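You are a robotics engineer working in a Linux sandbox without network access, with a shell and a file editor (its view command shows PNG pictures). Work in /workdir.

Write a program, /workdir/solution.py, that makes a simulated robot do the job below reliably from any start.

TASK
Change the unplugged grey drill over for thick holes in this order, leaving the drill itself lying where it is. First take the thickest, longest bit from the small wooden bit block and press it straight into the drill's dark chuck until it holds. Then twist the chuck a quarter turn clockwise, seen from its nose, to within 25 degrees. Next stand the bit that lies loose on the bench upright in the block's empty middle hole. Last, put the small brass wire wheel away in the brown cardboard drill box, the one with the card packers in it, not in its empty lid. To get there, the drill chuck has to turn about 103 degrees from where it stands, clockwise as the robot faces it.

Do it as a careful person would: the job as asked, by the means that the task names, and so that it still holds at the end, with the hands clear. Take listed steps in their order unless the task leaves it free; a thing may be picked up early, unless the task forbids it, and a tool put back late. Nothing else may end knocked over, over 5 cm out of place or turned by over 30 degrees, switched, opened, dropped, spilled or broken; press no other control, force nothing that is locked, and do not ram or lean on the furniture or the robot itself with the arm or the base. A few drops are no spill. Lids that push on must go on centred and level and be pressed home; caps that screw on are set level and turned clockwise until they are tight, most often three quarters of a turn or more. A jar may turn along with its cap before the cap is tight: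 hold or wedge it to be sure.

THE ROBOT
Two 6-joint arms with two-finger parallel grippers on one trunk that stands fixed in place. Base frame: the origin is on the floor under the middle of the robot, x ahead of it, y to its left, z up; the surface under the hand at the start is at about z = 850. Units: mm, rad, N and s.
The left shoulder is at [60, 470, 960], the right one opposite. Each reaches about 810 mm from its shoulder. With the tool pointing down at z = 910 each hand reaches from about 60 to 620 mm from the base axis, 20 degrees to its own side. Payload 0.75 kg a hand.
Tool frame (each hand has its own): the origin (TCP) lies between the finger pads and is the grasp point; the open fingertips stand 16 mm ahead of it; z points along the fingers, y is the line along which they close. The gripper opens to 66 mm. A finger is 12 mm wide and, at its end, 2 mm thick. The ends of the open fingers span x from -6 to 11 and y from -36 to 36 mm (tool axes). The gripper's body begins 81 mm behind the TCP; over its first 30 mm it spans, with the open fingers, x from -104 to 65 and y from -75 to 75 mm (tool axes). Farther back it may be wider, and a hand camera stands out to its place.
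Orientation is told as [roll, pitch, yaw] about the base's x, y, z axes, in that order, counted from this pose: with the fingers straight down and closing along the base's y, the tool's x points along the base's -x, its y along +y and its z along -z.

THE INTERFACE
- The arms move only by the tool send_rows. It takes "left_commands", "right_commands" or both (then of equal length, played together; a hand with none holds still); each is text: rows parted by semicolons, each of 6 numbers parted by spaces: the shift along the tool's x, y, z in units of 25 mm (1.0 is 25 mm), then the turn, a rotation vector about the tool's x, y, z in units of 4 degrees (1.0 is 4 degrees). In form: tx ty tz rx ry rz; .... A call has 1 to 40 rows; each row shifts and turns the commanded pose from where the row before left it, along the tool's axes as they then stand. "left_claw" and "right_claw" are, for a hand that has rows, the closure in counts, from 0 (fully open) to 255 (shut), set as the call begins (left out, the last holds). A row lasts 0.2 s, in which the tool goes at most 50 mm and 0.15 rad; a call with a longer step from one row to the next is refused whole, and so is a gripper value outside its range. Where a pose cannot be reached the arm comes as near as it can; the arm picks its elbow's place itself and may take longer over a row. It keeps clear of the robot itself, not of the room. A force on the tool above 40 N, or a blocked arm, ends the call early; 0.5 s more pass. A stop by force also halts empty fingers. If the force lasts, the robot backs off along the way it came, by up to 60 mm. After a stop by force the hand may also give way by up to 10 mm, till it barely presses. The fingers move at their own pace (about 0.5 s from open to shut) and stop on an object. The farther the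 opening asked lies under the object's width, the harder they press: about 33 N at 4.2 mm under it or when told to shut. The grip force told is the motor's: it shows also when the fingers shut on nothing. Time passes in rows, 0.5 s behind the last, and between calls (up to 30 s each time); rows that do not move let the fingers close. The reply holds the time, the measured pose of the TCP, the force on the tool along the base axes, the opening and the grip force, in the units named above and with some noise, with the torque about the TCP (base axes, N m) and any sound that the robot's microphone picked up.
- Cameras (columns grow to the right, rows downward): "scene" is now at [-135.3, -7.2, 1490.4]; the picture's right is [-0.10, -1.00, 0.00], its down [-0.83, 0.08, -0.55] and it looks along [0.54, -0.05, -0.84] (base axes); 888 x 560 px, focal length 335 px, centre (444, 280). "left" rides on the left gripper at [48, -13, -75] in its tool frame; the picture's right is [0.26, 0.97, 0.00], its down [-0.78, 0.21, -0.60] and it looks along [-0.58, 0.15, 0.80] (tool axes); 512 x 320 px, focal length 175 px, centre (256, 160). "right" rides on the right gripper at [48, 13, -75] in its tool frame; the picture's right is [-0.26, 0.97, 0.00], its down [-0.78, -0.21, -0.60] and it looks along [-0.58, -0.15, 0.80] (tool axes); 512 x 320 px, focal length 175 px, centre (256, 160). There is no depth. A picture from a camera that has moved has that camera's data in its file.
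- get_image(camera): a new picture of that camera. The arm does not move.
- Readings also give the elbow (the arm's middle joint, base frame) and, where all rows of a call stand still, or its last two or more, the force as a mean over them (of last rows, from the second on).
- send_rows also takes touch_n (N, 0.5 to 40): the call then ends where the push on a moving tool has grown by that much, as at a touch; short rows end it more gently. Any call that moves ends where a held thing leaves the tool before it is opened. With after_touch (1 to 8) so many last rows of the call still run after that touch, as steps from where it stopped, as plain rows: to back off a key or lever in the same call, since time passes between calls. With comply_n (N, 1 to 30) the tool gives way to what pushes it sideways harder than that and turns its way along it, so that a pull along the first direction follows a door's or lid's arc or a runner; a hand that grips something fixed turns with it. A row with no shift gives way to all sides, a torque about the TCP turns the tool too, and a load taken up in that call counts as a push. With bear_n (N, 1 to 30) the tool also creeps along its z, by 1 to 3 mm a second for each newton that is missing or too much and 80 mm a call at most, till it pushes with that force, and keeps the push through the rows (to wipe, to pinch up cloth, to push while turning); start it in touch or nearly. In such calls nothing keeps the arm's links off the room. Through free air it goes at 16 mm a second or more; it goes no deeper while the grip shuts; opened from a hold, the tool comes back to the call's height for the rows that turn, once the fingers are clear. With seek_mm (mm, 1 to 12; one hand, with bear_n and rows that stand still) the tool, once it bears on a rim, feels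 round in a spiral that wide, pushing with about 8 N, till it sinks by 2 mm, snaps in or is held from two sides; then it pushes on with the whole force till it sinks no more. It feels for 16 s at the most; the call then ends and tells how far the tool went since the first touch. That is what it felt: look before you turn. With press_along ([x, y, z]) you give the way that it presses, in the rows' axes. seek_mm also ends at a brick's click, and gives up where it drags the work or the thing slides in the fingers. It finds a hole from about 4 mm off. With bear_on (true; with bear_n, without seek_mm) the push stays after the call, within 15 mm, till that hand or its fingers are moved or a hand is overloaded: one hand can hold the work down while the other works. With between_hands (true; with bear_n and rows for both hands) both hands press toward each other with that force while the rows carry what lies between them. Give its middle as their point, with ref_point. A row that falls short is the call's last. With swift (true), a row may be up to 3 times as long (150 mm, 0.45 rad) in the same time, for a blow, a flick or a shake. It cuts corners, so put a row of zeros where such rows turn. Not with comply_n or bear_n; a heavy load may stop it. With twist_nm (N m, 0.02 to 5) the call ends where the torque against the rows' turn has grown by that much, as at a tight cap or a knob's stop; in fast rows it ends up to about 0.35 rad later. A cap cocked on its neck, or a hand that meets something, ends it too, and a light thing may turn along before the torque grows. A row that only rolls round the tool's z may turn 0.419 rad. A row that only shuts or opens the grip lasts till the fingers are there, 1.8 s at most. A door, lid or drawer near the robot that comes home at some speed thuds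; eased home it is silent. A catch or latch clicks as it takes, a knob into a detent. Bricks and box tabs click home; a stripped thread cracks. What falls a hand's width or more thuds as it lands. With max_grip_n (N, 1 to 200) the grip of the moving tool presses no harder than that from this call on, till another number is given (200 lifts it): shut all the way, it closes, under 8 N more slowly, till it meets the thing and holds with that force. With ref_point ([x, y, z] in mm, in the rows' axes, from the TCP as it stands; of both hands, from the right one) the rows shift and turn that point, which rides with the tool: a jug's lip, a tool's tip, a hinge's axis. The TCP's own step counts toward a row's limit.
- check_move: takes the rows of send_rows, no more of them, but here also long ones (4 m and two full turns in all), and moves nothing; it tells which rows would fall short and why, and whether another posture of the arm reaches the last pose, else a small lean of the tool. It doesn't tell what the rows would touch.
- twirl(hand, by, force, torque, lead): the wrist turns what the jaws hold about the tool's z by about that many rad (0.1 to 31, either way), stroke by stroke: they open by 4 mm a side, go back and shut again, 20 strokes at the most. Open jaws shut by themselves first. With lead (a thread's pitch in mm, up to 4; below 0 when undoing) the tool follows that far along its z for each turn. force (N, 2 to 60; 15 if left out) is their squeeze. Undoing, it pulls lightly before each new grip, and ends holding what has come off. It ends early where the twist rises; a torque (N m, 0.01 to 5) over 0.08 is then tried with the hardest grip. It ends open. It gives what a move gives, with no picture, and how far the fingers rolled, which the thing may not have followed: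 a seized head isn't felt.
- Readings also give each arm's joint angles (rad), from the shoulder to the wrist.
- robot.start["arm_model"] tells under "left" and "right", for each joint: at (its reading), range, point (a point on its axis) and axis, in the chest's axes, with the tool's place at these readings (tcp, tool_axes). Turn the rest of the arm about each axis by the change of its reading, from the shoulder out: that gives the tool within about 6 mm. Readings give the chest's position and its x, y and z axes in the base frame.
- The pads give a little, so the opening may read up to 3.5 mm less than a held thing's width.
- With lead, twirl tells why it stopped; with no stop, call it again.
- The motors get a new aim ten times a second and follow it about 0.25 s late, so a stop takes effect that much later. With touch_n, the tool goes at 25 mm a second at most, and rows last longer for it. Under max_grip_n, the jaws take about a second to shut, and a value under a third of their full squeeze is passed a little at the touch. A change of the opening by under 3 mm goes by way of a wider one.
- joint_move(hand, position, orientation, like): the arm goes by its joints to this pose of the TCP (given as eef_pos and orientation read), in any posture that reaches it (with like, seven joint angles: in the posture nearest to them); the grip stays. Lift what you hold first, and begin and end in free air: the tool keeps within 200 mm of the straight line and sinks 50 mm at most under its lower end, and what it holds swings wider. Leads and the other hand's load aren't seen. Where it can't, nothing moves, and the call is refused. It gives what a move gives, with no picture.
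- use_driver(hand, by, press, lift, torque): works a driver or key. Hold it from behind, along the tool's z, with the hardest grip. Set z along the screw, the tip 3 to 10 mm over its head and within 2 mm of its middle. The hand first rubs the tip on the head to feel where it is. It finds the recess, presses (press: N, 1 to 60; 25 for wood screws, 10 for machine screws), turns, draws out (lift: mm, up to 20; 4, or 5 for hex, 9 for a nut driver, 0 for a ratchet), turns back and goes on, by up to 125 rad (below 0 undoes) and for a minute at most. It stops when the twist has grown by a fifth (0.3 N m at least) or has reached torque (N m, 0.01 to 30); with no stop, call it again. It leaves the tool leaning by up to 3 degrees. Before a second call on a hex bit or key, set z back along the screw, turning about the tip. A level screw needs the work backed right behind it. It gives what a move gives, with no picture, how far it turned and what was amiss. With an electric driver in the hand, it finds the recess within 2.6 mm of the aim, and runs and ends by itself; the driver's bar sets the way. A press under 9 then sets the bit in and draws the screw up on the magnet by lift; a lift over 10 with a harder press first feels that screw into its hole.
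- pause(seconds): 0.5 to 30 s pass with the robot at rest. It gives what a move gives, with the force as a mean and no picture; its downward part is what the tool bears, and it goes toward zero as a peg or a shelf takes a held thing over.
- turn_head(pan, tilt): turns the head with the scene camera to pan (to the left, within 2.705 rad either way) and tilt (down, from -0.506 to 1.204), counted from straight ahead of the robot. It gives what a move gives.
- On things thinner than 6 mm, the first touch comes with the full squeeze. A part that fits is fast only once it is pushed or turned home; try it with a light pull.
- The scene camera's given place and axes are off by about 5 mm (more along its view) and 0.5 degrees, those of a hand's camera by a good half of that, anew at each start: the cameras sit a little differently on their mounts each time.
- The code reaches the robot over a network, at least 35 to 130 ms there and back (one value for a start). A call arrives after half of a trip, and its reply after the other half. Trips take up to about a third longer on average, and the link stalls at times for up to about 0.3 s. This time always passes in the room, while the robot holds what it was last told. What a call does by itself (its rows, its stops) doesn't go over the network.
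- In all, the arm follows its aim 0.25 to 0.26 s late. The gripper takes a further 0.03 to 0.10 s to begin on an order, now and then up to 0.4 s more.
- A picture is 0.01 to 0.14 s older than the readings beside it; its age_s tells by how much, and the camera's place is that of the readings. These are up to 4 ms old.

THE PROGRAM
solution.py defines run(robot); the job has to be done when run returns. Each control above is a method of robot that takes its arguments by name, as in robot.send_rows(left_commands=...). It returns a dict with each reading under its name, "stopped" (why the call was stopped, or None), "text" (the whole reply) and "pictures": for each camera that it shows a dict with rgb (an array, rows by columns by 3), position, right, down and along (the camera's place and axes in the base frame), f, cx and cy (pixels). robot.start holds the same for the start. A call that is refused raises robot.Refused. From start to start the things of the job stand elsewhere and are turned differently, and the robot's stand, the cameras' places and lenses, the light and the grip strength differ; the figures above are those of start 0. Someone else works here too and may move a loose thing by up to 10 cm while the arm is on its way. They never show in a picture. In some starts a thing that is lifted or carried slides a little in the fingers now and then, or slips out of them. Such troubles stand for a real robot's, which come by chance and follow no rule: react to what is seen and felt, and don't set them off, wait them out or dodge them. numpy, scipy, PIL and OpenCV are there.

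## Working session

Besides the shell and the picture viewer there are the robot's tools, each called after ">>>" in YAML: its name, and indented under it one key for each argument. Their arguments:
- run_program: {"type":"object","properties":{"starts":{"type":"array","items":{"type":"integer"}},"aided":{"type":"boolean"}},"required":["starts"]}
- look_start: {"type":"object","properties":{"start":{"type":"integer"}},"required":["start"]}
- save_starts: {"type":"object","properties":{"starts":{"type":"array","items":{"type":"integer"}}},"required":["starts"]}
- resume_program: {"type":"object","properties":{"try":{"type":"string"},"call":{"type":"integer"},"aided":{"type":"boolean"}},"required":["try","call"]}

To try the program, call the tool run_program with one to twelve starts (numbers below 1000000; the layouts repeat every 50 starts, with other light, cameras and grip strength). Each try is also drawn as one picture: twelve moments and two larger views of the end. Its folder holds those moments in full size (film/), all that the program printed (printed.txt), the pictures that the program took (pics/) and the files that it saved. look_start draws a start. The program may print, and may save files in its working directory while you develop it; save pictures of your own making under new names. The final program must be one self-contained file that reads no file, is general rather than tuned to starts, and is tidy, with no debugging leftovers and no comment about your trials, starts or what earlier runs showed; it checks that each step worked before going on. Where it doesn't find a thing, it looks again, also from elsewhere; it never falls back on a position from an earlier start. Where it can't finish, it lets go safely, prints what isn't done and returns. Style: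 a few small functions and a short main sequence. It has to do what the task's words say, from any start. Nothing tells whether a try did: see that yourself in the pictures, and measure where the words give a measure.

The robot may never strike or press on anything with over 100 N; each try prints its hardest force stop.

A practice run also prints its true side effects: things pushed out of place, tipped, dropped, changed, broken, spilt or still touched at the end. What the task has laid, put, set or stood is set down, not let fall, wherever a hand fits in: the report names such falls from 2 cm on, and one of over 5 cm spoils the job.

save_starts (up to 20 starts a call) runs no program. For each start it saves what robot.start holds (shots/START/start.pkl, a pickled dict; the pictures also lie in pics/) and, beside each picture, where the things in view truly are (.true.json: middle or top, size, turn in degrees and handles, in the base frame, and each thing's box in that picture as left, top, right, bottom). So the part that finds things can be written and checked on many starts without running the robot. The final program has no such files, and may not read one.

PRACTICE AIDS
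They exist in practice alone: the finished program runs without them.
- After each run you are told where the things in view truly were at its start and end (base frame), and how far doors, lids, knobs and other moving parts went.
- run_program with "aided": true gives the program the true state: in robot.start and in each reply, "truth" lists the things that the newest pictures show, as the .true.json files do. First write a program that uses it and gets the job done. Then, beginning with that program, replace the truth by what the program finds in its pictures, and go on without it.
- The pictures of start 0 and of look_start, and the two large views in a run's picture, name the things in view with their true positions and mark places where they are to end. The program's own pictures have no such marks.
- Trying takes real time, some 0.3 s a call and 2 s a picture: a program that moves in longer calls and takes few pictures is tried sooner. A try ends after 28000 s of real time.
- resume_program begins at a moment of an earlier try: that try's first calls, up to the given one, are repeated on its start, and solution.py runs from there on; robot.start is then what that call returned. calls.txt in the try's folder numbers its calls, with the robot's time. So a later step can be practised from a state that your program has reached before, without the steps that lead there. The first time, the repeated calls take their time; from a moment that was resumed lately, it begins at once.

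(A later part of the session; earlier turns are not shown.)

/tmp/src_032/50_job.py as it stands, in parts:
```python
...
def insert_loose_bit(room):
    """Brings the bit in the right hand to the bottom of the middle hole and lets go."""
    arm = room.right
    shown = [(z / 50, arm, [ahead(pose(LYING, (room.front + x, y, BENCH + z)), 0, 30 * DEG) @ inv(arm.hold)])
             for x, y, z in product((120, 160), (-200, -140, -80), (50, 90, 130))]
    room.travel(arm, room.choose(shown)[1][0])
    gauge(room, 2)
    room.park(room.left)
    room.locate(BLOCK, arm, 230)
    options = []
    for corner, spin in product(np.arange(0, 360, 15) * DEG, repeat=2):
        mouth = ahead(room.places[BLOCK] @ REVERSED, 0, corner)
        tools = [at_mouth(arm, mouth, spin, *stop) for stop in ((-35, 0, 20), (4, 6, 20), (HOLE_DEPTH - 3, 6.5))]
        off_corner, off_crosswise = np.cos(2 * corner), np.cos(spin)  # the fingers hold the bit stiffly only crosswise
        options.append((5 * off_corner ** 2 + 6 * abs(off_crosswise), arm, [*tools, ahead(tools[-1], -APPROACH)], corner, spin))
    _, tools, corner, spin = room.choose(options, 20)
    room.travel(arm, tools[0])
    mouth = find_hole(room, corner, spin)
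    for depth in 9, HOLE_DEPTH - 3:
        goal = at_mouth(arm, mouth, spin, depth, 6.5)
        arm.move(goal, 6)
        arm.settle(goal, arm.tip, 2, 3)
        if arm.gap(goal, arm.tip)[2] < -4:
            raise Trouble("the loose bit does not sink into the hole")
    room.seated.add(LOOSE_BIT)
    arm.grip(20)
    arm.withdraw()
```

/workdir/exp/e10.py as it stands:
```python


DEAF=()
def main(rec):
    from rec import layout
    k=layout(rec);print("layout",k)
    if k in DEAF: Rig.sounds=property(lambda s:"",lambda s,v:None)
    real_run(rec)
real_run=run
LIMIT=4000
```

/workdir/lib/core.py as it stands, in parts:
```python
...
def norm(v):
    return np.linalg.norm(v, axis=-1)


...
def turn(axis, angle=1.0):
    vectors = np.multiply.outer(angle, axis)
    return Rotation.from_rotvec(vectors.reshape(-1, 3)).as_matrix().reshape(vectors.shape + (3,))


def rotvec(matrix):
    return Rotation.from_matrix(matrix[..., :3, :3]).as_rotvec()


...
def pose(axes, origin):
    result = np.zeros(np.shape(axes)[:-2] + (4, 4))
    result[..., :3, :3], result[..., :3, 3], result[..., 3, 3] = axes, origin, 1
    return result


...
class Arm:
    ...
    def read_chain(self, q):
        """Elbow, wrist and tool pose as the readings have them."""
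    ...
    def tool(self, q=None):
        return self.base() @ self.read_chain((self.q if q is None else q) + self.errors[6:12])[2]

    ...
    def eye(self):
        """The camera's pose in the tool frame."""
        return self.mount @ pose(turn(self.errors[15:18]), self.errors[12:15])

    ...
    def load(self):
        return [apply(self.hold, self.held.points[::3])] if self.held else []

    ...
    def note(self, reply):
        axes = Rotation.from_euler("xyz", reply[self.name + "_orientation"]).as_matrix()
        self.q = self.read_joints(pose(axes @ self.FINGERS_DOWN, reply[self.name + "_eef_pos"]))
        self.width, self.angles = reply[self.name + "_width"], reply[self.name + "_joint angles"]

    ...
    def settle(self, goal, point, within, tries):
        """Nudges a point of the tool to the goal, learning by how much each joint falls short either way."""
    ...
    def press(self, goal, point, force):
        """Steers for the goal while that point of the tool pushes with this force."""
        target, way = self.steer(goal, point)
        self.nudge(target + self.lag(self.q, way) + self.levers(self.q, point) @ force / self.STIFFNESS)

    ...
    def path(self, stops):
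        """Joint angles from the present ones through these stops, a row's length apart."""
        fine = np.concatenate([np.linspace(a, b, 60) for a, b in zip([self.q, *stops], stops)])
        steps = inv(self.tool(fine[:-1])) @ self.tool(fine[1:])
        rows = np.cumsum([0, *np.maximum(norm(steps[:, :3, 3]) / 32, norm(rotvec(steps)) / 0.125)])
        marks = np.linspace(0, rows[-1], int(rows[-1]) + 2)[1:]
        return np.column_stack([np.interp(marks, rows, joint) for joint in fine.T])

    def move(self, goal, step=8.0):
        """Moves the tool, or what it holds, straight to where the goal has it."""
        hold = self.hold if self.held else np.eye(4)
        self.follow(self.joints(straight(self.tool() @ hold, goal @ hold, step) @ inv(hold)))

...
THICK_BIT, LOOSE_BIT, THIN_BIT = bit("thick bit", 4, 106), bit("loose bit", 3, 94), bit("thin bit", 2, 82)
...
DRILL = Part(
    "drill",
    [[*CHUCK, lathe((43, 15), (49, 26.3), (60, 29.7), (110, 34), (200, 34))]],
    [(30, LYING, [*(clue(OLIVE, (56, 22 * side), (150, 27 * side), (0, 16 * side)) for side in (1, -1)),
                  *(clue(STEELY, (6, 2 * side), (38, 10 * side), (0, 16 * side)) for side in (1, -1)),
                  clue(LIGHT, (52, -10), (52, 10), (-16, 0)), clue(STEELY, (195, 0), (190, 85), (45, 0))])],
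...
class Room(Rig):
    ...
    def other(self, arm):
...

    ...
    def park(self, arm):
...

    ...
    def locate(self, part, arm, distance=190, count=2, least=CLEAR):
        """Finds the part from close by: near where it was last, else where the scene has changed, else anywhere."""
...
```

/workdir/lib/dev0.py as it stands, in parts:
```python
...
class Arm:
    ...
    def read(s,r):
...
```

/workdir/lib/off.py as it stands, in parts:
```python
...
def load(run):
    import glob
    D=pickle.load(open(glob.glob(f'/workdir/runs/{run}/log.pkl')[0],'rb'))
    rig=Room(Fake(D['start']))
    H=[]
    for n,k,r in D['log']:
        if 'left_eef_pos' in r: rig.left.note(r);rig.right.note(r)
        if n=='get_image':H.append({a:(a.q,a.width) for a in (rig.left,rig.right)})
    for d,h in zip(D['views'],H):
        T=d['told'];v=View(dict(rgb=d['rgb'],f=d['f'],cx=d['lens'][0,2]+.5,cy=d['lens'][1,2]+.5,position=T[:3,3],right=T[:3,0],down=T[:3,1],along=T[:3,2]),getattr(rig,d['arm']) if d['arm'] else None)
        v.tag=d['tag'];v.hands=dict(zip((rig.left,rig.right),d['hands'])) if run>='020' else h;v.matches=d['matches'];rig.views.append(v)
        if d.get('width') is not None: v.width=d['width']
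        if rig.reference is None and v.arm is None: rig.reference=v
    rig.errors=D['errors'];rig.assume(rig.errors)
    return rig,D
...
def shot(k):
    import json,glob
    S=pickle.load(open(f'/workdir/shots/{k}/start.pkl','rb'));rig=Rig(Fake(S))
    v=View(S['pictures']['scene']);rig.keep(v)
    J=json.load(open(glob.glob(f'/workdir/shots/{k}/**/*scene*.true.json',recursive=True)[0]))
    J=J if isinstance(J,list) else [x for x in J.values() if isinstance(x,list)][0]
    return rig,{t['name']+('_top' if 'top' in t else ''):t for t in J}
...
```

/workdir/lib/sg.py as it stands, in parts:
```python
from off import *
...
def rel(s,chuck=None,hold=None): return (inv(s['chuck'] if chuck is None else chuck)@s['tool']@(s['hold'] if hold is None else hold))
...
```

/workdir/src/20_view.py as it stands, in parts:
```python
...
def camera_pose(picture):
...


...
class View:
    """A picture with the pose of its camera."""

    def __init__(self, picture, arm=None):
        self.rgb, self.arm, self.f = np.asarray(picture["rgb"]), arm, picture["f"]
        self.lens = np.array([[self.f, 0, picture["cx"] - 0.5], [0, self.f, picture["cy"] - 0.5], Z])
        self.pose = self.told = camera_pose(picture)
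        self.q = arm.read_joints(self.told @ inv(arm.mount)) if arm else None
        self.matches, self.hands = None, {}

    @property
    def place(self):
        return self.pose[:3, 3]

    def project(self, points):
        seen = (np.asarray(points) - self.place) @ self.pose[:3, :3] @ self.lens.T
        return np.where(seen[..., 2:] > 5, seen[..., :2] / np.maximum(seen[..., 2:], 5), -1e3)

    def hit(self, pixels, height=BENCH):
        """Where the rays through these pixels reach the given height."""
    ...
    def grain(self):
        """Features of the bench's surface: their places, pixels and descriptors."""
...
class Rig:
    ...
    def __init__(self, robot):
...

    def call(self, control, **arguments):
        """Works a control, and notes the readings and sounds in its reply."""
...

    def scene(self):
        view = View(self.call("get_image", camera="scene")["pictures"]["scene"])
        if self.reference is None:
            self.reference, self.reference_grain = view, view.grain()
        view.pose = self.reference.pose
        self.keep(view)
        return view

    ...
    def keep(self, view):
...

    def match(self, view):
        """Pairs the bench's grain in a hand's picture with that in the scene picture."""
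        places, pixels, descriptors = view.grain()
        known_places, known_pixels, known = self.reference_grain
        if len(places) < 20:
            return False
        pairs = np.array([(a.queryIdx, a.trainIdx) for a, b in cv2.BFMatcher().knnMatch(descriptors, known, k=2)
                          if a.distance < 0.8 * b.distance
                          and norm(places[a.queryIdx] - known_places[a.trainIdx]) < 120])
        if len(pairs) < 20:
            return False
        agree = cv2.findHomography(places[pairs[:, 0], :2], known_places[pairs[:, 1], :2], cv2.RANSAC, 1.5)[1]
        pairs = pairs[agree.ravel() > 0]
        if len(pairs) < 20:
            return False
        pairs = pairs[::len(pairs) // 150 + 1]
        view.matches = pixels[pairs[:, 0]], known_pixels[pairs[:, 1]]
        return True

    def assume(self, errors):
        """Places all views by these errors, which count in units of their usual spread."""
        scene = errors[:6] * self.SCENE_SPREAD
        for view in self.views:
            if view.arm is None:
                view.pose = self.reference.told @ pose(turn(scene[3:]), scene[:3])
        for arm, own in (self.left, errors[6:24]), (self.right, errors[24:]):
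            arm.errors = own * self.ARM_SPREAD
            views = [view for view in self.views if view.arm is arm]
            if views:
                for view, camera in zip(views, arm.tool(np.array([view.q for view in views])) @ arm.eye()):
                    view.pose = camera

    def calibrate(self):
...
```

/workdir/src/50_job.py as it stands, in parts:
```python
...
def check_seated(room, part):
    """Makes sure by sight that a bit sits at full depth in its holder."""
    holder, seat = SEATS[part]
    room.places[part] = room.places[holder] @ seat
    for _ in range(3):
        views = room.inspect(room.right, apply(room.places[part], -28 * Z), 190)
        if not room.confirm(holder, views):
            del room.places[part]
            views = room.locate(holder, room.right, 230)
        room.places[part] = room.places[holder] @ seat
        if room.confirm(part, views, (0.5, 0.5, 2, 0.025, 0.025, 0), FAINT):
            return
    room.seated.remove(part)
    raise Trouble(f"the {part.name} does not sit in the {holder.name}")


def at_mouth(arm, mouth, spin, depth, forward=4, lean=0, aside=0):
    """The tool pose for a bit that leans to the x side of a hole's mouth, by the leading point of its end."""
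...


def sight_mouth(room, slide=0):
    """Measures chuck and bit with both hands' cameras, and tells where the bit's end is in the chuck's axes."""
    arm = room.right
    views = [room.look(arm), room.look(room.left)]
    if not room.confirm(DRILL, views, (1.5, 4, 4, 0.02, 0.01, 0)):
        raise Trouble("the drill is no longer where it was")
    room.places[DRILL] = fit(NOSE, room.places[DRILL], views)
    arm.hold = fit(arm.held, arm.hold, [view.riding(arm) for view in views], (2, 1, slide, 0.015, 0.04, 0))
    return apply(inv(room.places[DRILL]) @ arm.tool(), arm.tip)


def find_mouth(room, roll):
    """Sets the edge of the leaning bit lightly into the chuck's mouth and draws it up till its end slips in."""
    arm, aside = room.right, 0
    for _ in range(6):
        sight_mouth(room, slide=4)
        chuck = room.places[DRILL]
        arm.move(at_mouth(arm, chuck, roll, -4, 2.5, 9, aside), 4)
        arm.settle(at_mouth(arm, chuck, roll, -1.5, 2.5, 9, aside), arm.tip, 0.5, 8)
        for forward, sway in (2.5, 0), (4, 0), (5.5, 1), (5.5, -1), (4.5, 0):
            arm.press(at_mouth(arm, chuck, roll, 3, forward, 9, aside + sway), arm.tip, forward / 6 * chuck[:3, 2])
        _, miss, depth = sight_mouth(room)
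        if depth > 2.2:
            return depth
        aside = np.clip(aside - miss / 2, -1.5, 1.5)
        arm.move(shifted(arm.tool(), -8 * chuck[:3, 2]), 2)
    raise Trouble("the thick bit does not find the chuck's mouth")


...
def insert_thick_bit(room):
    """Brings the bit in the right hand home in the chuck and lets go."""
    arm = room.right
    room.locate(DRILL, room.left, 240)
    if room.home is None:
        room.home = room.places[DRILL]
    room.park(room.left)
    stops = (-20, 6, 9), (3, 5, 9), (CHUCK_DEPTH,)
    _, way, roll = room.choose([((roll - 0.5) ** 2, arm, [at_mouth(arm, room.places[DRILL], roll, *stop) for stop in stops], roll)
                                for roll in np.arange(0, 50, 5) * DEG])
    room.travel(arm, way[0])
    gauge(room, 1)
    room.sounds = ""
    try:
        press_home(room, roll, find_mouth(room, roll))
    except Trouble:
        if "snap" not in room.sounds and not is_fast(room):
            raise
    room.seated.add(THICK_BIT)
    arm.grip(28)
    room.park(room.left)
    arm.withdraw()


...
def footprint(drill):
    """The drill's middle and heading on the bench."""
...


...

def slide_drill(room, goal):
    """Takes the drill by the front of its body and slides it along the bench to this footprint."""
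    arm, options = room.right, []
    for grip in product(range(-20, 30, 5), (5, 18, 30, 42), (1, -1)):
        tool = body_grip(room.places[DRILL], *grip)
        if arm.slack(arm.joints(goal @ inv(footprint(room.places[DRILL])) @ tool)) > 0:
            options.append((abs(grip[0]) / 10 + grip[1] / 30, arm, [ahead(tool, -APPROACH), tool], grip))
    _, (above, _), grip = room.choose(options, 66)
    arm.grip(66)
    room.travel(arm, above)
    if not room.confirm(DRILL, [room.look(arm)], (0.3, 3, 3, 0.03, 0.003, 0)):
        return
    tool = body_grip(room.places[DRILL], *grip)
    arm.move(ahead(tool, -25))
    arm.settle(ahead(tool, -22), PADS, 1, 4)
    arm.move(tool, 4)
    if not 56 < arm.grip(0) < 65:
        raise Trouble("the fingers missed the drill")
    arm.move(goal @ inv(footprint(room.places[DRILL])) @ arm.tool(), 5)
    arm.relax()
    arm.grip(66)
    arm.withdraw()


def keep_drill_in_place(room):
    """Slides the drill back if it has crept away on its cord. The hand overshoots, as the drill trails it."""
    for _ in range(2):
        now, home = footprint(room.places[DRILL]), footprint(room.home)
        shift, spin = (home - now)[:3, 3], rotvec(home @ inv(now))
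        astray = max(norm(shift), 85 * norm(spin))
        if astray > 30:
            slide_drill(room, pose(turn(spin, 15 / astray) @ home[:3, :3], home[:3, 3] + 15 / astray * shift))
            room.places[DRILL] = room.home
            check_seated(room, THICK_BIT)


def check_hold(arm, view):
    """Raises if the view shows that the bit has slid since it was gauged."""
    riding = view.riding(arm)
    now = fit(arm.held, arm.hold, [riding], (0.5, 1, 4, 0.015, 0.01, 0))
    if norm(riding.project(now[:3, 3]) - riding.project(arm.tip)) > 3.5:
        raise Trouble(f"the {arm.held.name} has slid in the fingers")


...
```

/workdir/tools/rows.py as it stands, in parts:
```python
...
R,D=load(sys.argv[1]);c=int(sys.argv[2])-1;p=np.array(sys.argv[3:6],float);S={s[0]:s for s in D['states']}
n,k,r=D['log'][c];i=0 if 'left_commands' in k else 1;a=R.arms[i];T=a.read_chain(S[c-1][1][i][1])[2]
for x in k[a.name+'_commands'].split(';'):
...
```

```bash
cd /workdir; cat > /tmp/c.py <<'EOF'
import sys;sys.path.insert(0,'/workdir/lib')
from sg import *
for run in sorted({s['run'] for s in S}):
    if run<'027' or run=='038_start72':continue
    R,D=load(run);ss=[s for s in S if s['run']==run];L=D['log'];print('==',run)
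    for a,b in zip(ss,ss[1:]):
        if a['spread'][2]!=4 or b['spread'][2]!=0:continue
        R.right.note(L[a['call']-1][2]) if 'right_eef_pos' in L[a['call']-1][2] else R.right.note(L[a['call']-2][2])
        fix=a['tool']@inv(R.right.tool());o=[]
        for i in range(b['call']-10,b['call']-4):
            if 'right_eef_pos' not in L[i][2]:continue
            R.right.note(L[i][2]);p=(inv(a['chuck'])@fix@R.right.tool()@a['hold'])[:3,3];o.append('%4.1f %4.1f %4.1f'%tuple(p))
        print(' |'.join(o),'=> %4.1f %4.1f %4.1f'%tuple(rel(b)[:3,3]),'moved %4.1f %4.1f %4.1f'%tuple((inv(a['chuck'])@b['chuck'])[:3,3]))
EOF
python3 /tmp/c.py
```

```text
== 027_start52
-1.2 -1.1 -0.8 |-0.9 -2.4 -0.3 |-1.2 -3.1 -0.1 | 0.2 -0.8  1.8 | 1.2 -1.0  2.4 | 0.8 -1.1  3.3 => -0.4 -0.4  2.9 moved  0.4 -1.2  0.6
-1.7 -0.6 -1.1 |-0.6 -0.5  4.0 |-0.7 -0.2  3.9 |-0.8  0.1  3.5 |-0.5  0.1  3.6 | 0.1 -0.2  4.0 => -1.2 -1.1  3.6 moved  0.3  0.2 -0.2
== 027_start58
-1.3  0.1 -0.2 |-0.5 -0.2  4.0 |-0.8  0.0  3.9 | 0.6  1.2  4.3 | 1.1  0.4  4.1 | 0.9 -0.4  4.3 => -1.1 -0.3  3.6 moved -0.0 -0.1  0.2
== 027_start65
-1.4 -0.8 -2.0 |-0.7 -0.9  0.7 |-0.3 -0.1  1.9 |-0.1  1.1  2.8 | 0.9  0.1  2.8 | 0.3 -1.2  2.5 => -1.6  0.2  0.6 moved -0.1 -0.7  1.6
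-1.8 -0.9 -2.4 |-3.4 -0.9 -0.4 |-3.3 -0.6 -0.3 |-1.2  1.1  3.4 | 1.2  0.5  4.3 |-0.4 -1.7  3.2 => -2.1 -0.3  2.3 moved -0.5 -1.8  0.9
-1.6 -1.1 -2.3 |-0.8 -1.9  0.7 |-1.2 -0.5  1.7 |-1.1  0.7  1.9 |-0.1 -1.5  1.6 |-0.2 -1.1  1.7 =>  0.0 -1.9 -0.8 moved -0.4  1.2  2.9
-1.2 -0.4 -2.3 |-2.5 -0.4 -0.3 |-1.8  0.2  3.1 |-1.7  0.5  3.0 |-0.6 -0.3  2.9 |-0.4  0.1  2.9 => -1.1  0.0  2.8 moved -0.6 -0.2 -0.0
== 027_start68
-1.4 -0.6 -2.6 |-3.0 -0.4 -0.2 |-2.8 -1.1 -0.1 | 0.1  1.0  3.3 | 0.4  0.4  2.5 | 0.1 -0.3  2.7 => -0.6 -0.2  2.9 moved -0.1  0.1 -0.1
== 027_start91
-1.0 -0.8 -1.0 |-0.9 -1.4  1.0 |-1.0 -1.9  0.9 |-0.0  0.3  3.9 | 0.1  0.0  3.6 | 0.4 -0.0  3.7 => -0.6 -0.6  3.3 moved  0.4  1.0  0.7
-1.5 -0.2 -0.4 |-0.6  0.6  4.5 |-1.0  0.7  4.4 |-0.4  1.1  4.2 | 0.8  0.6  4.3 | 1.1  0.4  4.6 => -0.2 -0.4  3.8 moved  0.0 -0.1  0.8
-1.5 -0.3 -0.3 |-1.2  0.3  4.2 |-1.3  0.2  4.7 |-0.2  0.5  4.8 | 0.1  0.5  4.7 | 0.2 -0.2  4.5 => -0.4 -0.6  3.6 moved  0.2  0.1  0.2
== 027_start94
-3.1  0.9 -2.9 |-2.0 -0.6 -0.2 |-1.5  0.9  3.1 | 0.7  2.3  3.3 | 0.7  2.2  2.8 | 0.7  1.8  3.0 => -0.6  0.5  0.1 moved -0.8  0.6  2.5
-1.8  0.7 -2.4 |-0.8 -0.9 -0.8 |-0.9 -0.7 -0.8 | 0.5  1.7  2.8 |-0.8  0.5  2.8 |-0.3  1.3  3.0 => -0.8  0.4  1.8 moved -0.0  1.5  0.8
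-2.2  0.6 -2.6 |-2.1  0.6 -1.2 |-1.7  0.4 -1.1 |-0.6  1.3  2.2 |-0.2  1.5  2.2 |-0.0  0.8  2.2 => -0.5  0.6  1.8 moved  0.0  0.3  0.3
-1.3  0.5 -2.0 |-1.6  1.1  3.4 |-1.1  1.8  3.1 |-1.0  3.9  2.8 | 0.3  0.6  2.5 | 0.8  1.5  2.8 =>  0.8  1.6  2.8 moved -0.0 -0.1  0.1
== 032_start104
-1.8  0.9 -1.1 |-2.2  0.1  0.6 |-2.9 -0.1  0.5 |-1.6  0.4  1.1 |-0.8  0.3  1.0 | 0.9  0.2  4.1 => -0.4  0.3  3.9 moved  0.7 -0.3  0.5
== 032_start107
-1.4 -0.3 -1.4 |-1.1 -1.4  0.2 |-2.1 -0.1  2.6 |-0.3  1.8  5.6 | 0.6  0.7  4.8 | 1.1 -0.4  4.0 => -0.6  1.0  2.8 moved -0.4 -2.7  0.6
-3.0  0.2 -1.6 |-1.8 -0.0  0.7 |-1.2 -0.1  0.7 |-1.2 -0.1  0.7 |-0.3 -0.9  0.5 |-0.2 -1.1  0.5 => -0.9 -1.1  0.0 moved -0.3  0.0  0.2
-1.5 -0.7 -1.3 |-1.4 -0.8 -1.5 |-1.2 -0.8 -1.3 | 0.5  0.9 -0.9 | 1.2 -0.2 -1.1 | 1.2 -1.2 -1.1 => -1.6 -2.7 -2.0 moved -0.0 -0.3  0.4
-1.5  0.5 -0.5 |-2.0  0.9  1.2 |-1.7  0.8  1.6 |-0.9  2.3  5.3 |-0.1  1.2  5.2 | 0.0  1.2  5.1 => -1.4  0.4  4.6 moved -0.1  0.1 -0.1
== 032_start116
-0.5 -1.2 -0.6 | 0.2 -1.7  1.5 |-0.1 -0.8  4.6 | 0.0  0.2  4.2 | 1.7 -1.5  4.1 | 2.5 -2.1  4.1 =>  3.0  1.3 -0.2 moved -0.9 -3.3  3.9
-0.8 -2.5 -0.9 |-0.4 -3.6  0.4 |-0.6 -3.4  0.5 |-0.2 -2.6  0.5 | 0.6 -3.2  0.5 | 0.8 -3.1  0.5 =>  1.4 -3.4  0.5 moved -0.0  0.1 -0.1
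-0.7 -1.8 -0.9 |-0.1 -3.0  1.0 |-0.1 -2.7  1.0 |-0.5 -1.2  0.7 | 1.6 -2.6  0.9 | 2.2 -2.9  0.7 =>  2.5 -2.8  0.5 moved -0.1  0.4  0.3
-1.3 -1.4 -0.8 |-0.6 -1.3  0.3 |-0.7 -1.4  0.3 |-0.7  0.4  2.8 |-0.6 -0.2  3.2 |-0.2 -0.3  3.1 => -0.2  0.1  3.1 moved -0.1 -0.2  0.0
-0.6 -1.5 -0.8 |-0.7 -2.9 -0.0 |-0.8 -2.8  0.1 |-0.9 -1.5  0.2 |-0.5 -2.6  0.2 |-0.0 -1.9  0.3 =>  1.4 -3.0 -0.2 moved -0.2  0.5  0.4
-0.7 -1.1 -1.0 |-0.2 -2.3  0.2 |-0.5 -2.0  0.2 |-0.1 -0.8  0.2 | 0.6 -0.8  0.1 | 0.9 -1.3  0.1 =>  1.5 -2.1 -0.0 moved -0.1  0.0  0.3
-1.3 -1.0 -0.9 |-0.3 -2.1 -0.8 | 0.6 -1.0 -0.7 | 0.7 -0.9 -0.6 | 0.8 -1.1 -0.7 | 0.9 -1.3 -0.9 =>  0.6 -1.1 -1.3 moved -0.2 -0.4  0.5
-1.3 -1.2 -0.8 |-1.7 -1.1 -0.5 |-1.5 -1.2 -0.5 |-1.3 -0.4 -0.4 |-0.6  1.2  3.5 | 0.3  0.2  3.4 =>  0.3 -0.2  4.3 moved -1.5 -1.6 -0.8
== 032_start122
-1.8 -0.1 -1.4 |-1.3 -0.6  2.7 |-1.6  0.9  4.1 |-1.5  2.2  4.3 |-0.3  0.8  4.4 | 0.9 -0.4  3.7 =>  0.9  0.9 -0.7 moved -1.0 -0.3  3.5
-2.2  1.5 -1.8 |-1.9  1.6  1.5 |-1.4  1.7  2.9 |-0.9  4.2  4.6 | 0.3  1.5  3.9 | 0.8  1.1  3.9 => -1.2  9.3 -4.1 moved -0.7 -8.1  6.7
-2.1 -0.6 -1.8 |-1.1 -2.0  2.7 |-1.4 -0.4  3.4 |-1.1  0.5  3.1 |-0.8 -0.1  3.0 |-0.4 -0.8  2.9 => -0.2 -0.0  1.6 moved -0.0 -1.6  0.5
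-1.8 -0.2 -1.5 |-1.7 -1.1  0.8 |-1.4 -0.2  2.5 |-0.9  0.6  3.0 | 1.3  1.2  3.4 | 0.7 -0.5  2.9 =>  0.2  0.7  2.2 moved -0.3 -0.0  0.8
-1.9  0.2 -1.4 |-2.5 -0.6 -0.7 |-2.5 -1.0 -0.7 |-2.4 -0.6 -0.8 |-1.8 -0.3 -0.5 |-0.9 -0.6 -0.4 => -2.3 -0.1 -0.6 moved  0.2 -0.5  0.1
-2.2  0.3 -1.3 |-2.2  0.3  0.3 |-2.5 -0.2  0.3 |-2.3 -0.0  0.3 |-2.1 -0.1  0.4 |-2.0 -0.2  0.4 => -1.1  0.5  0.4 moved  0.0  0.0 -0.1
== 032_start135
-2.1  0.4 -2.8 |-3.8  0.2 -1.3 |-3.8 -0.0 -1.3 |-1.4  0.2 -0.9 | 0.1 -0.5  0.4 | 0.2  0.5  1.7 => -0.9  0.1  1.2 moved  0.4  0.4  0.3
== 032_start148
-1.6  0.2 -3.4 |-3.4 -0.4 -1.7 |-3.1 -0.6 -1.6 |-2.1 -0.9 -1.5 |-0.1 -0.5 -0.8 |-0.0 -1.5 -0.3 => -2.0 -1.6 -0.6 moved -0.2 -0.5  0.3
-1.4  0.4 -2.5 |-0.5 -0.1  1.7 |-0.4  0.3  1.8 | 0.0  1.3  1.5 | 0.2  1.7  1.3 | 0.0  1.3  2.9 =>  0.2 -0.2  2.9 moved -0.1  0.8  0.3
== 038_start54
-1.8  0.6 -1.8 |-3.3  0.0 -1.6 |-3.3  0.4 -1.6 |-2.8  0.5 -1.4 |-2.3  0.2 -1.4 |-1.7 -0.1 -1.2 => -2.1  0.1 -0.7 moved -0.2 -0.3  0.0
-1.4  1.1 -0.7 |-3.5  0.9  0.9 |-3.2  0.2  1.0 |-2.1  0.3  1.5 |-1.1  0.3  1.4 |-0.5  0.3  1.7 => -0.7  0.5  1.2 moved -0.2 -0.1  0.3
-1.4  0.6 -0.2 |-0.3  0.7  4.2 |-1.1  1.3  4.2 |-1.0  1.3  3.8 |-0.5  1.4  3.8 | 1.2  0.9  4.8 => -0.2  0.5  4.1 moved -0.4 -0.2  0.2
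== 038_start57
-1.7 -0.9 -1.4 |-2.1 -0.7 -0.9 |-0.6  1.1  4.6 |-0.5  1.6  4.9 |-0.2  1.5  4.9 |-0.0  0.8  4.6 => -0.2  0.4  3.0 moved  0.8  0.7  1.5
-1.9  1.0 -1.0 |-1.7  0.8 -0.9 |-1.3  0.8 -0.7 |-0.4  1.0 -0.3 | 1.0  1.2  3.3 | 0.5  0.6  3.0 =>  0.4  0.7  3.2 moved -0.3 -0.5 -0.2
-1.4  1.2 -0.4 |-0.5  0.4  3.8 |-0.6  0.8  3.9 |-0.4  1.4  4.1 | 0.5  0.9  4.0 | 0.9  0.8  4.0 =>  0.3  0.5  3.7 moved -0.3  0.1 -0.1
== 038_start66
-1.4 -1.4 -1.5 |-1.5 -1.6  0.9 |-2.4 -0.4  3.2 |-0.6 -0.0  3.4 | 1.4 -1.8  3.2 | 1.3 -0.7  3.3 => -0.6 -0.4 -0.8 moved -0.0  1.3  3.9
-1.3 -1.5 -1.7 |-1.5 -2.5 -0.5 |-1.5 -2.5 -0.3 |-0.9 -1.5 -0.4 |-0.9 -2.5 -0.4 |-0.6 -2.5 -0.4 => -0.4 -3.7 -0.4 moved  0.3  0.4  0.0
-1.9 -0.8 -1.5 |-2.5 -0.6  0.4 |-1.7 -0.3  0.9 |-0.9  0.7  3.5 |-0.7  0.1  3.4 |-0.4 -0.3  3.4 => -1.2  0.1  2.8 moved -0.3 -0.1  0.1
== 038_start81
-1.5 -0.9 -2.9 |-2.6 -1.6 -0.7 |-2.4 -0.7 -0.6 | 0.5  0.4  1.4 | 0.8 -0.7  2.1 |-0.2 -1.1  1.8 => -0.6  0.1  1.9 moved  0.8 -0.2 -0.0
== 038_start98
-1.3 -1.5 -1.1 |-1.4 -1.3  1.4 |-0.0 -0.7  2.8 | 0.4 -0.2  3.0 | 1.5 -1.1  3.7 | 1.2 -1.3  3.8 =>  0.1 -0.5  2.5 moved  0.3  0.1  1.0
-1.8 -1.3 -1.0 |-2.6 -1.6  1.3 |-2.4 -1.6  1.2 |-2.3 -1.6  1.4 |-0.9 -1.4  1.6 |-0.7 -2.2  1.6 => -0.8 -1.2  2.0 moved -0.2 -0.8 -0.7
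-1.3 -1.6 -1.7 |-1.7 -2.8  1.7 |-2.1 -1.9  1.6 |-1.7 -1.6  1.6 |-0.9 -1.5  1.7 |-0.7 -1.6  1.7 => -2.5 -2.6  1.2 moved -0.1 -0.2  0.6
-1.4 -1.5 -0.7 |-1.3 -0.7  2.4 |-1.2 -0.8  2.4 |-0.8 -0.0  3.3 | 0.1 -0.3  3.8 | 0.4 -0.6  3.8 => -0.4 -0.4  3.7 moved  0.2  0.0 -0.4
```

```bash
cd /workdir; cat lib/rec.py | head -40; cat > /tmp/d.py <<'EOF'
import sys,glob;sys.path.insert(0,'/workdir/lib')
from off import *
for d in sorted(glob.glob('runs/03[28]*/log.pkl')):
    run=d.split('/')[1];R,D=load(run);L=D['log'];j=0;o={R.left:[],R.right:[]}
    for i,(n,k,r) in enumerate(L):
        if 'left_eef_pos' in r:R.left.note(r);R.right.note(r)
        if n=='get_image':
            v=R.views[j];j+=1
            if v.arm:
                e=inv(v.arm.tool())@v.arm.tool(v.q);o[v.arm].append([*e[:3,3],*rotvec(e)*1000])
    print(run,*['%s +- %s'%(np.median(o[a],0),np.std(o[a],0)) for a in [R.right]])
print([r for n,k,r in L if n=='get_image'][3].keys());s=D['start'];print(s['arm_model']['right'],s['right_eef_pos'],s['right_orientation'],s['chest position'],{k:v for k,v in s['pictures']['right'].items() if k!='rgb'})
EOF
python3 /tmp/d.py
```

```text
"""Dev only: records every call and the views."""
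import pickle,time,sys,traceback,numpy as np
np.set_printoptions(precision=2,suppress=True,linewidth=200)
class Rec:
    def __init__(s,robot):
        s._r=robot;s.start=robot.start;s.Refused=robot.Refused;s.log=[];s.truth={};s.t=0;s._note(robot.start);s.rig=None;s.states=[];s.truth0=None
    def _note(s,r):
        for t in r.get('truth') or []: s.truth[t['name']+('_top' if 'top' in t else '')]=t
        s.t=r.get('time',s.t)
    def __getattr__(s,n):
        def f(**k):
            if s.rig: s.states.append((len(s.log),[(a.q.copy(),a.aim.copy(),a.width) for a in (s.rig.left,s.rig.right)],len(s.rig.views),s.rig.errors.copy()))
            try: r=getattr(s._r,n)(**k)
            except s.Refused as e: print('   [refused %s: %s]'%(n,e));raise
            s._note(r);s.last=r
            s.log.append((n,k,{a:b for a,b in r.items() if a!='pictures'}))
            if r.get('stopped'):print('   [call %d %s stopped: %s]'%(len(s.log),n,r['stopped']))
            for a in r:
                if 'sound' in a or 'heard' in a: print('   [call %d %s: %s]'%(len(s.log),a,r[a]))
            return r
        return f
def dump(rec,rig,extra=None):
    V=[dict(rgb=v.rgb,pose=v.pose,told=v.told,f=v.f,lens=v.lens,q=v.q,arm=v.arm.name if v.arm else None,tag=getattr(v,'tag',None),matches=v.matches,width=getattr(v,'width',None),hands=list(v.hands.values())) for v in rig.views] if rig else []
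    pickle.dump(dict(start=rec.start,log=rec.log,views=V,errors=rig.errors if rig else None,truth=rec.truth,truth0=rec.truth0,extra=extra,states=rec.states),open('log.pkl','wb'))
def layout(rec):
    L=pickle.load(open('/workdir/lib/layouts.pkl','rb'))
    return int(np.argmin([sum(np.linalg.norm(np.subtract(T[n]['centre'],rec.truth[n]['centre'])) for n in('drill bit block','wire wheel','electric drill') if n in T and n in rec.truth)+1e3*sum(n not in T and n in rec.truth for n in('drill bit block','wire wheel')) for T in L]))
032_start104 [ 1.03  0.27  0.5  -1.43 -1.6  -0.56] +- [0.64 0.35 0.31 1.13 0.9  0.82]
032_start107 [ 0.66 -0.31  0.35  0.63 -0.35  0.19] +- [0.4  0.35 0.27 0.8  0.6  0.51]
032_start116 [ 1.02 -1.05  0.35 -0.18  0.7  -0.72] +- [0.65 0.67 0.18 0.84 1.07 0.53]
032_start122 [ 0.4   0.65  0.16 -0.09 -5.39  0.54] +- [0.42 0.39 0.3  1.36 1.57 0.83]
032_start135 [-0.99  0.79 -0.21 -0.07 -1.02 -0.11] +- [0.39 0.34 0.21 0.77 0.68 0.59]
032_start148 [-0.63 -0.01 -0.11  2.22  0.72  0.11] +- [0.37 0.27 0.18 1.04 0.92 0.83]
038_start54 [ 1.17  0.44  0.39 -0.53 -1.06 -0.46] +- [0.66 0.38 0.32 0.78 0.69 0.61]
038_start57 [ 1.15  0.33  0.37  0.54 -0.21  0.1 ] +- [0.64 0.33 0.29 0.74 0.67 0.5 ]
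038_start66 [ 0.31 -1.21  0.21  0.98 -2.04  0.44] +- [0.46 0.71 0.23 0.97 1.36 0.59]
038_start72 [ 0.24  1.26 -0.18 -1.76 -4.17 -0.08] +- [0.27 0.42 0.17 1.06 1.46 0.75]
038_start81 [-0.8  -0.54 -0.43 -0.33 -3.13  0.09] +- [0.42 0.32 0.21 1.16 1.18 0.71]
038_start98 [ 0.43 -1.22  0.4   0.35 -0.    0.63] +- [0.59 0.65 0.26 1.13 0.67 0.58]
dict_keys(['stopped', 'text', 'taken', 'truth'])
{'at': [1.04318, 0.20351, 0.0, 1.05959, 0.00244, 1.88845, 1.04214], 'range': [[-3.05433, 3.05433], [-1.81514, 1.22173], [0.0, 0.0], [0.03491, 3.10669], [-3.05433, 3.05433], [-1.8326, 2.19911], [-3.05433, 3.05433]], 'point': [[60.0, -470.0, -48.0], [60.0, -470.0, 0.0], [60.0, -470.0, 0.0], [119.9, -367.2, 281.8], [215.9, -202.5, 342.3], [263.8, -120.2, 372.6], [263.1, -121.0, 267.9]], 'axis': [[0.0, 0.0, 1.0], [-0.864, 0.5035, 0.0], [0.0, 0.0, 0.0], [-0.864, 0.5035, 0.0], [0.4798, 0.8234, 0.3028], [-0.8644, 0.5028, 0.0023], [-0.0071, -0.0075, -0.9999]], 'slides': [False, False, False, False, False, False, False], 'tcp': [262.5, -121.7, 172.9], 'tool_axes': [[-1.0, -0.001, 0.0063], [-0.0011, 1.0, -0.0075], [-0.0063, -0.0075, -1.0]]} [262.4, -121.7, 1132.9] [-0.007, 0.007, 0.001] [0.0, -0.1, 959.9] {'position': array([ 214.9, -107.8, 1208.6]), 'right': array([ 0.25,  0.97, -0.01]), 'down': array([ 0.78, -0.2 ,  0.59]), 'along': array([ 0.57, -0.16, -0.8 ]), 'f': 174.9, 'cx': 256.0, 'cy': 160.0, 'age_s': 0.108}
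```

```bash
cd /workdir; cat > /tmp/d.py <<'EOF'
import sys,glob;sys.path.insert(0,'/workdir/lib')
from off import *
for d in sorted(glob.glob('runs/03[28]*/log.pkl')):
    run=d.split('/')[1];R,D=load(run);L=D['log'];j=0;o={R.left:[],R.right:[]}
    for i,(n,k,r) in enumerate(L):
        if 'left_eef_pos' in r:R.left.note(r);R.right.note(r)
        if n=='get_image':
            v=R.views[j];j+=1
            if v.arm:o[v.arm].append((v.arm.read_chain(v.arm.q)[2],v.told))
    for a in R.arms:
        T,C=map(np.array,zip(*o[a]))
        def res(p):
            e=inv(pose(turn(p[3:6]),p[:3])@T@a.mount@pose(turn(p[9:]),p[6:9]))@C
            return np.column_stack([e[:,:3,3],rotvec(e)*150])
        def res2(p):
            M=T@a.mount@pose(turn(p[9:]),p[6:9]);M=pose(turn(p[3:6])@M[:,:3,:3],M[:,:3,3]+p[:3]);e=inv(M)@C
            return np.column_stack([e[:,:3,3],rotvec(e)*150])
        p=least_squares(lambda p:res(p).ravel(),np.zeros(12)).x;p2=least_squares(lambda p:res2(p).ravel(),np.zeros(12)).x
        if a is R.right:print(run,a.name,'raw',res(0*p).std(0),'rigid',res(p).std(0),'split',res2(p2).std(0),p2[:3],p2[3:6]*1000,'max',np.abs(res2(p2)).max().round(2))
EOF
python3 /tmp/d.py
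```

```text
032_start104 right raw [0.45 0.57 0.44 0.13 0.16 0.14] rigid [0.16 0.16 0.16 0.09 0.11 0.1 ] split [0.16 0.15 0.15 0.09 0.09 0.1 ] [ 0.59 -0.07  0.74] [-0.89  1.07 -0.02] max 0.45
032_start107 right raw [0.39 0.43 0.22 0.09 0.1  0.1 ] rigid [0.16 0.16 0.15 0.09 0.09 0.1 ] split [0.16 0.15 0.15 0.08 0.08 0.09] [0.45 0.01 0.51] [ 0.42  0.43 -0.88] max 0.44
032_start116 right raw [0.7  0.52 0.36 0.16 0.09 0.11] rigid [0.15 0.14 0.13 0.13 0.08 0.1 ] split [0.14 0.14 0.12 0.09 0.07 0.09] [0.38 0.54 0.93] [-1.21 -0.49  1.47] max 0.42
032_start122 right raw [0.43 0.55 0.23 0.24 0.13 0.18] rigid [0.18 0.23 0.19 0.15 0.11 0.13] split [0.18 0.21 0.17 0.1  0.08 0.11] [ 0.29 -0.53  0.89] [ 0.67  2.8  -0.48] max 0.83
032_start135 right raw [0.39 0.29 0.27 0.1  0.1  0.11] rigid [0.17 0.13 0.17 0.09 0.1  0.1 ] split [0.16 0.13 0.17 0.09 0.1  0.1 ] [-0.48 -0.27  0.82] [-0.16  0.53  0.12] max 0.37
032_start148 right raw [0.25 0.3  0.28 0.13 0.14 0.14] rigid [0.18 0.19 0.16 0.1  0.1  0.1 ] split [0.17 0.19 0.15 0.09 0.09 0.09] [-0.47 -0.13  0.69] [ 1.51 -0.6  -0.64] max 0.57
038_start54 right raw [0.43 0.6  0.45 0.1  0.1  0.11] rigid [0.16 0.14 0.16 0.07 0.09 0.1 ] split [0.16 0.13 0.17 0.07 0.09 0.1 ] [ 0.53 -0.22  0.9 ] [-0.08  0.69 -0.26] max 0.37
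038_start57 right raw [0.33 0.6  0.38 0.09 0.09 0.1 ] rigid [0.14 0.16 0.14 0.09 0.08 0.09] split [0.14 0.16 0.15 0.09 0.08 0.09] [ 0.48 -0.37  0.75] [ 0.6   0.27 -0.5 ] max 0.44
038_start66 right raw [0.68 0.41 0.31 0.2  0.09 0.12] rigid [0.14 0.15 0.16 0.13 0.08 0.11] split [0.14 0.15 0.14 0.1  0.08 0.11] [0.24 0.56 0.76] [0.57 0.97 0.71] max 0.42
038_start72 right raw [0.38 0.35 0.19 0.21 0.16 0.12] rigid [0.18 0.17 0.15 0.1  0.1  0.11] split [0.17 0.15 0.15 0.08 0.09 0.11] [ 0.08 -0.62  0.88] [-1.03  2.07 -0.09] max 0.41
038_start81 right raw [0.28 0.33 0.26 0.17 0.14 0.15] rigid [0.16 0.2  0.12 0.1  0.1  0.1 ] split [0.14 0.18 0.12 0.08 0.09 0.09] [-0.44  0.25  0.63] [ 0.29  1.79 -0.72] max 0.42
038_start98 right raw [0.67 0.43 0.4  0.12 0.15 0.13] rigid [0.2  0.16 0.18 0.09 0.12 0.1 ] split [0.2  0.15 0.17 0.09 0.11 0.08] [0.21 0.59 0.82] [0.47 0.13 1.39] max 0.48
```

```bash
cd /workdir; cat > /tmp/d.py <<'EOF'
import sys,glob;sys.path.insert(0,'/workdir/lib')
from off import *
o={};T={}
for d in sorted(glob.glob('runs/038*/log.pkl')):
    L=pickle.load(open(d,'rb'))['log']
    for (n,k,r),(n2,k2,r2) in zip(L,L[1:]):
        if n2=='pause' and 'left_eef_pos' in r:
            h=k.get('hand') or ('left' if 'left_commands' in k else 'right')
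            o.setdefault(n,[]).append(norm(np.subtract(r[h+'_eef_pos'],r2[h+'_eef_pos'])))
        if 'time' in r and 'time' in r2:T.setdefault(n2,[]).append(r2['time']-r['time'])
for n in o:print(n,len(o[n]),np.percentile(o[n],[50,75,90,99,100]))
for n in T:print(n,np.percentile(T[n],[10,50,90]))
print([ (n,r.get('time')) for n,k,r in L[120:150]]);print(L[122][2]['text'][:300] ,[r['taken'] for n,k,r in L if n=='get_image'][5])
EOF
python3 /tmp/d.py
```

```text
send_rows 315 [0.3  0.44 0.63 1.34 1.8 ]
joint_move 78 [0.37 0.53 0.77 1.73 2.6 ]
joint_move [0.8 0.8 0.9]
send_rows [1.2  2.2  4.48]
turn_head [1.2  1.2  1.25]
pause [1.  1.1 1.1]
[('pause', 193.1), ('get_image', None), ('pause', 194.7), ('get_image', None), ('send_rows', 196.9), ('pause', 198.0), ('get_image', None), ('pause', 199.6), ('get_image', None), ('send_rows', 201.6), ('joint_move', 202.4), ('joint_move', 203.2), ('joint_move', 204.0), ('joint_move', 204.8), ('joint_move', 205.6), ('joint_move', 206.3), ('pause', 207.4), ('get_image', None), ('pause', 209.0), ('get_image', None), ('send_rows', 211.3), ('pause', 212.3), ('get_image', None), ('pause', 214.0), ('get_image', None), ('send_rows', 216.3), ('joint_move', 217.1), ('joint_move', 217.9), ('joint_move', 218.7), ('joint_move', 219.5)]
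time: 194.7
left_eef_pos: [416.5, 22.3, 933.5]
left_orientation: [-0.606, -0.845, -0.907]
left_force: [-2.6, 2.2, 1.9]
left_mean force: [-2.59, 2.12, 1.53]
left_ft_torque: [0.05, -0.01, -0.04]
left_width: 66.0
left_grip_force: 0.0
left_joint angles: [0.649, 0.529, 0.0, 1.55, 1.22, 0.852, -1.307]
lef 
```

```bash
cd /workdir; cp -r src /tmp/src_038; cat lib/ed.py; cat exp/e11.py; cat > /tmp/e.py <<'EOF'
import sys;sys.path.insert(0,'/workdir/lib')
def sub(f,a,b):
    s=open(f).read();assert s.count(a)==1,(f,a,s.count(a));open(f,'w').write(s.replace(a,b))
def between(f,a,b,new):
    s=open(f).read();i=s.index(a);j=s.index(b,i);open(f,'w').write(s[:i]+new+s[j:])
V='src/20_view.py';J='src/50_job.py';M='src/90_main.py'
between(V,'    def __init__(self, picture, arm=None):','    @property\n    def place','''    def __init__(self, picture, arm, arms):
        self.rgb, self.arm, self.f = np.asarray(picture["rgb"]), arm, picture["f"]
        self.lens = np.array([[self.f, 0, picture["cx"] - 0.5], [0, self.f, picture["cy"] - 0.5], Z])
        self.told = camera_pose(picture)
        self.pose = arm.tool() @ arm.eye() if arm else self.told
        self.hands = {each: (each.q, each.width) for each in arms}
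        self.matches = None

''')
between(V,'    def scene(self):','    def match(self','''    def picture(self, arm=None):
        camera = arm.name if arm else "scene"
        self.views.append(View(self.call("get_image", camera=camera)["pictures"][camera], arm, self.arms))
        return self.views[-1]

    def scene(self):
        view = self.picture()
        if self.reference is None:
            self.reference, self.reference_grain = view, view.grain()
        view.pose = self.reference.pose
        return view

    def look(self, arm):
        """A picture from a hand at rest, which also betters the calibration."""
        self.call("pause", seconds=0.5)
        view = self.picture(arm)
        if self.match(view):
            self.calibrate()
        return view

''')
sub(V,'''                for view, camera in zip(views, arm.tool(np.array([view.q for view in views])) @ arm.eye()):
                    view.pose = camera
''','''                cameras = arm.tool(np.array([view.hands[arm][0] for view in views])) @ arm.eye()
                for view, camera in zip(views, cameras):
                    view.pose = camera
''')
sub(J,'    views = [room.look(arm), room.look(room.left)]\n','    views = [room.picture(arm), room.picture(room.left)]\n')
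between(J,'    for _ in range(6):\n        sight_mouth','        aside = np.clip','''    for _ in range(3):
        sight_mouth(room, slide=4)
        chuck = room.places[DRILL]
        arm.move(at_mouth(arm, chuck, roll, -4, 3, 9, aside), 4)
        arm.settle(at_mouth(arm, chuck, roll, -1.5, 3, 9, aside), arm.tip, 0.5, 8)
        for depth, forward, sway in (3, 3.2, 0), (3.5, 4.5, 0), (4, 5.5, 1), (4.5, 5.5, -1), (5, 4.5, 0):
            goal = at_mouth(arm, chuck, roll, depth, forward, 9, aside + sway)
            arm.press(goal, arm.tip, 0.6 * chuck[:3, 2])
        _, miss, depth = sight_mouth(room)
        if depth > 2.5:
            return depth
''')
sub(J,'''        room.home = room.places[DRILL]
    room.park(room.left)
''','''        room.home = room.places[DRILL]
    keep_drill_in_place(room, room.left)
    room.park(room.left)
''')
sub(J,'def slide_drill(room, goal):','def slide_drill(room, arm, goal):')
sub(J,'''    arm, options = room.right, []
    for grip in product(range(-20, 30, 5),''','''    options = []
    for grip in product(range(-30, 31, 5),''')
between(J,'def keep_drill_in_place','def check_hold','''def keep_drill_in_place(room, arm):
    """Slides the drill back if it has crept away on its cord. The hand overshoots, as the drill trails it."""
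    for _ in range(2):
        now, home = footprint(room.places[DRILL]), footprint(room.home)
        shift, spin = (home - now)[:3, 3], rotvec(home @ inv(now))
        astray = max(norm(shift), 85 * norm(spin))
        if astray < 30:
            return
        room.park(room.other(arm))
        try:
            slide_drill(room, arm, pose(turn(spin, 15 / astray) @ home[:3, :3], home[:3, 3] + 15 / astray * shift))
        except OutOfReach:
            return print("The drill has crept to where it cannot be taken.")
        room.places[DRILL] = room.home
        room.locate(DRILL, arm, 240)
        if THICK_BIT in room.seated:
            check_seated(room, THICK_BIT)


''')
s=open(M).read().replace('keep_drill_in_place(room)','keep_drill_in_place(room, room.right)');open(M,'w').write(s)
sub('lib/rec.py','q=v.q,','')
s=open('lib/off.py').read().replace("getattr(rig,d['arm']) if d['arm'] else None)","getattr(rig,d['arm']) if d['arm'] else None,rig.arms)").replace("v=View(S['pictures']['scene']);rig.keep(v)","v=View(S['pictures']['scene'],None,rig.arms);rig.views.append(v)");open('lib/off.py','w').write(s)
EOF
python3 /tmp/e.py; grep -n "View(\|\.q\b.*view\|v\.q" exp/restore.py tools/mock.py; tools/build.sh exp/e10.py; timeout 500 python3 tools/mock.py 025_start28 2>&1 | tail -5; grep -v "fit#" /tmp/mock/out.txt | cut -c1-130 | grep -E "SIGHT|Trying|DONE|done|END|Error"
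```

```text
def sub(f,a,b):
    f='/workdir/'+f;s=open(f).read(); assert s.count(a)==1,(f,a,s.count(a)); open(f,'w').write(s.replace(a,b))
def between(f,a,z,b):
    f='/workdir/'+f;s=open(f).read(); assert s.count(a)==1,(f,a,s.count(a)); i=s.index(a); j=s.index(z,i+1) if z else len(s); open(f,'w').write(s[:i]+b+s[j:])


def main(rec):
    from rec import layout
    print("layout",layout(rec))
    room=Room(rec)
    attempt(look_round,room) and attempt(chuck_thick_bit,room,3) and attempt(twist_chuck,room,2)
LIMIT=2000
exp/restore.py:8:        T=d['told'];v=View(dict(rgb=d['rgb'],f=d['f'],cx=d['lens'][0,2]+.5,cy=d['lens'][1,2]+.5,position=T[:3,3],right=T[:3,0],down=T[:3,1],along=T[:3,2]),getattr(room,d['arm']) if d['arm'] else None)
[  84   105 cpu  34 v41] SIGHT [  2.    0.  -20.6] drill [355 -66 874] 92.0 96 electric [485 -79 892] -21.0 9 trig -0.0
[  94   111 cpu  35 v43] SIGHT [0.7 0.2 5.6] drill [355 -66 874] 92.0 96 electric [485 -79 892] -21.0 9 trig -0.0
[  97   111 cpu  35 v45] SIGHT [ 1.1 -0.5  9.3] drill [355 -66 874] 92.0 96 electric [485 -79 892] -21.0 9 trig -0.0
[ 100   112 cpu  35 v47] SIGHT [ 1.8 -0.8 13.6] drill [355 -66 874] 92.0 96 electric [485 -79 892] -21.0 9 trig -0.0
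[ 103   113 cpu  35 v49] SIGHT [ 1.6 -0.4 18.6] drill [355 -66 874] 92.0 96 electric [485 -79 892] -21.0 9 trig -0.0
[ 119   140 cpu  36 v53] DONE chuck_thick_bit thick [ 416 -315  911] -132.0 0 drill [374 -73 877] 12.8  medium [ 316 -280  853] -9
[ 146   183 cpu  39 v58] DONE twist_chuck thick [ 416 -315  911] -132.0 0 drill [374 -73 877] 12.8  medium [ 316 -280  853] -90.0 
[ 204   271 cpu  44 v70] DONE stand_loose_bit thick [ 416 -315  911] -132.0 0 drill [374 -73 877] 12.8  medium [ 316 -280  853] -9
[ 245   325 cpu  47 v82] DONE box_wheel thick [ 416 -315  911] -132.0 0 drill [374 -73 877] 12.8  medium [ 316 -280  853] -90.0 90
The job is done.
[ 249   330 cpu  47 v84] END real 42 s rss 373
```

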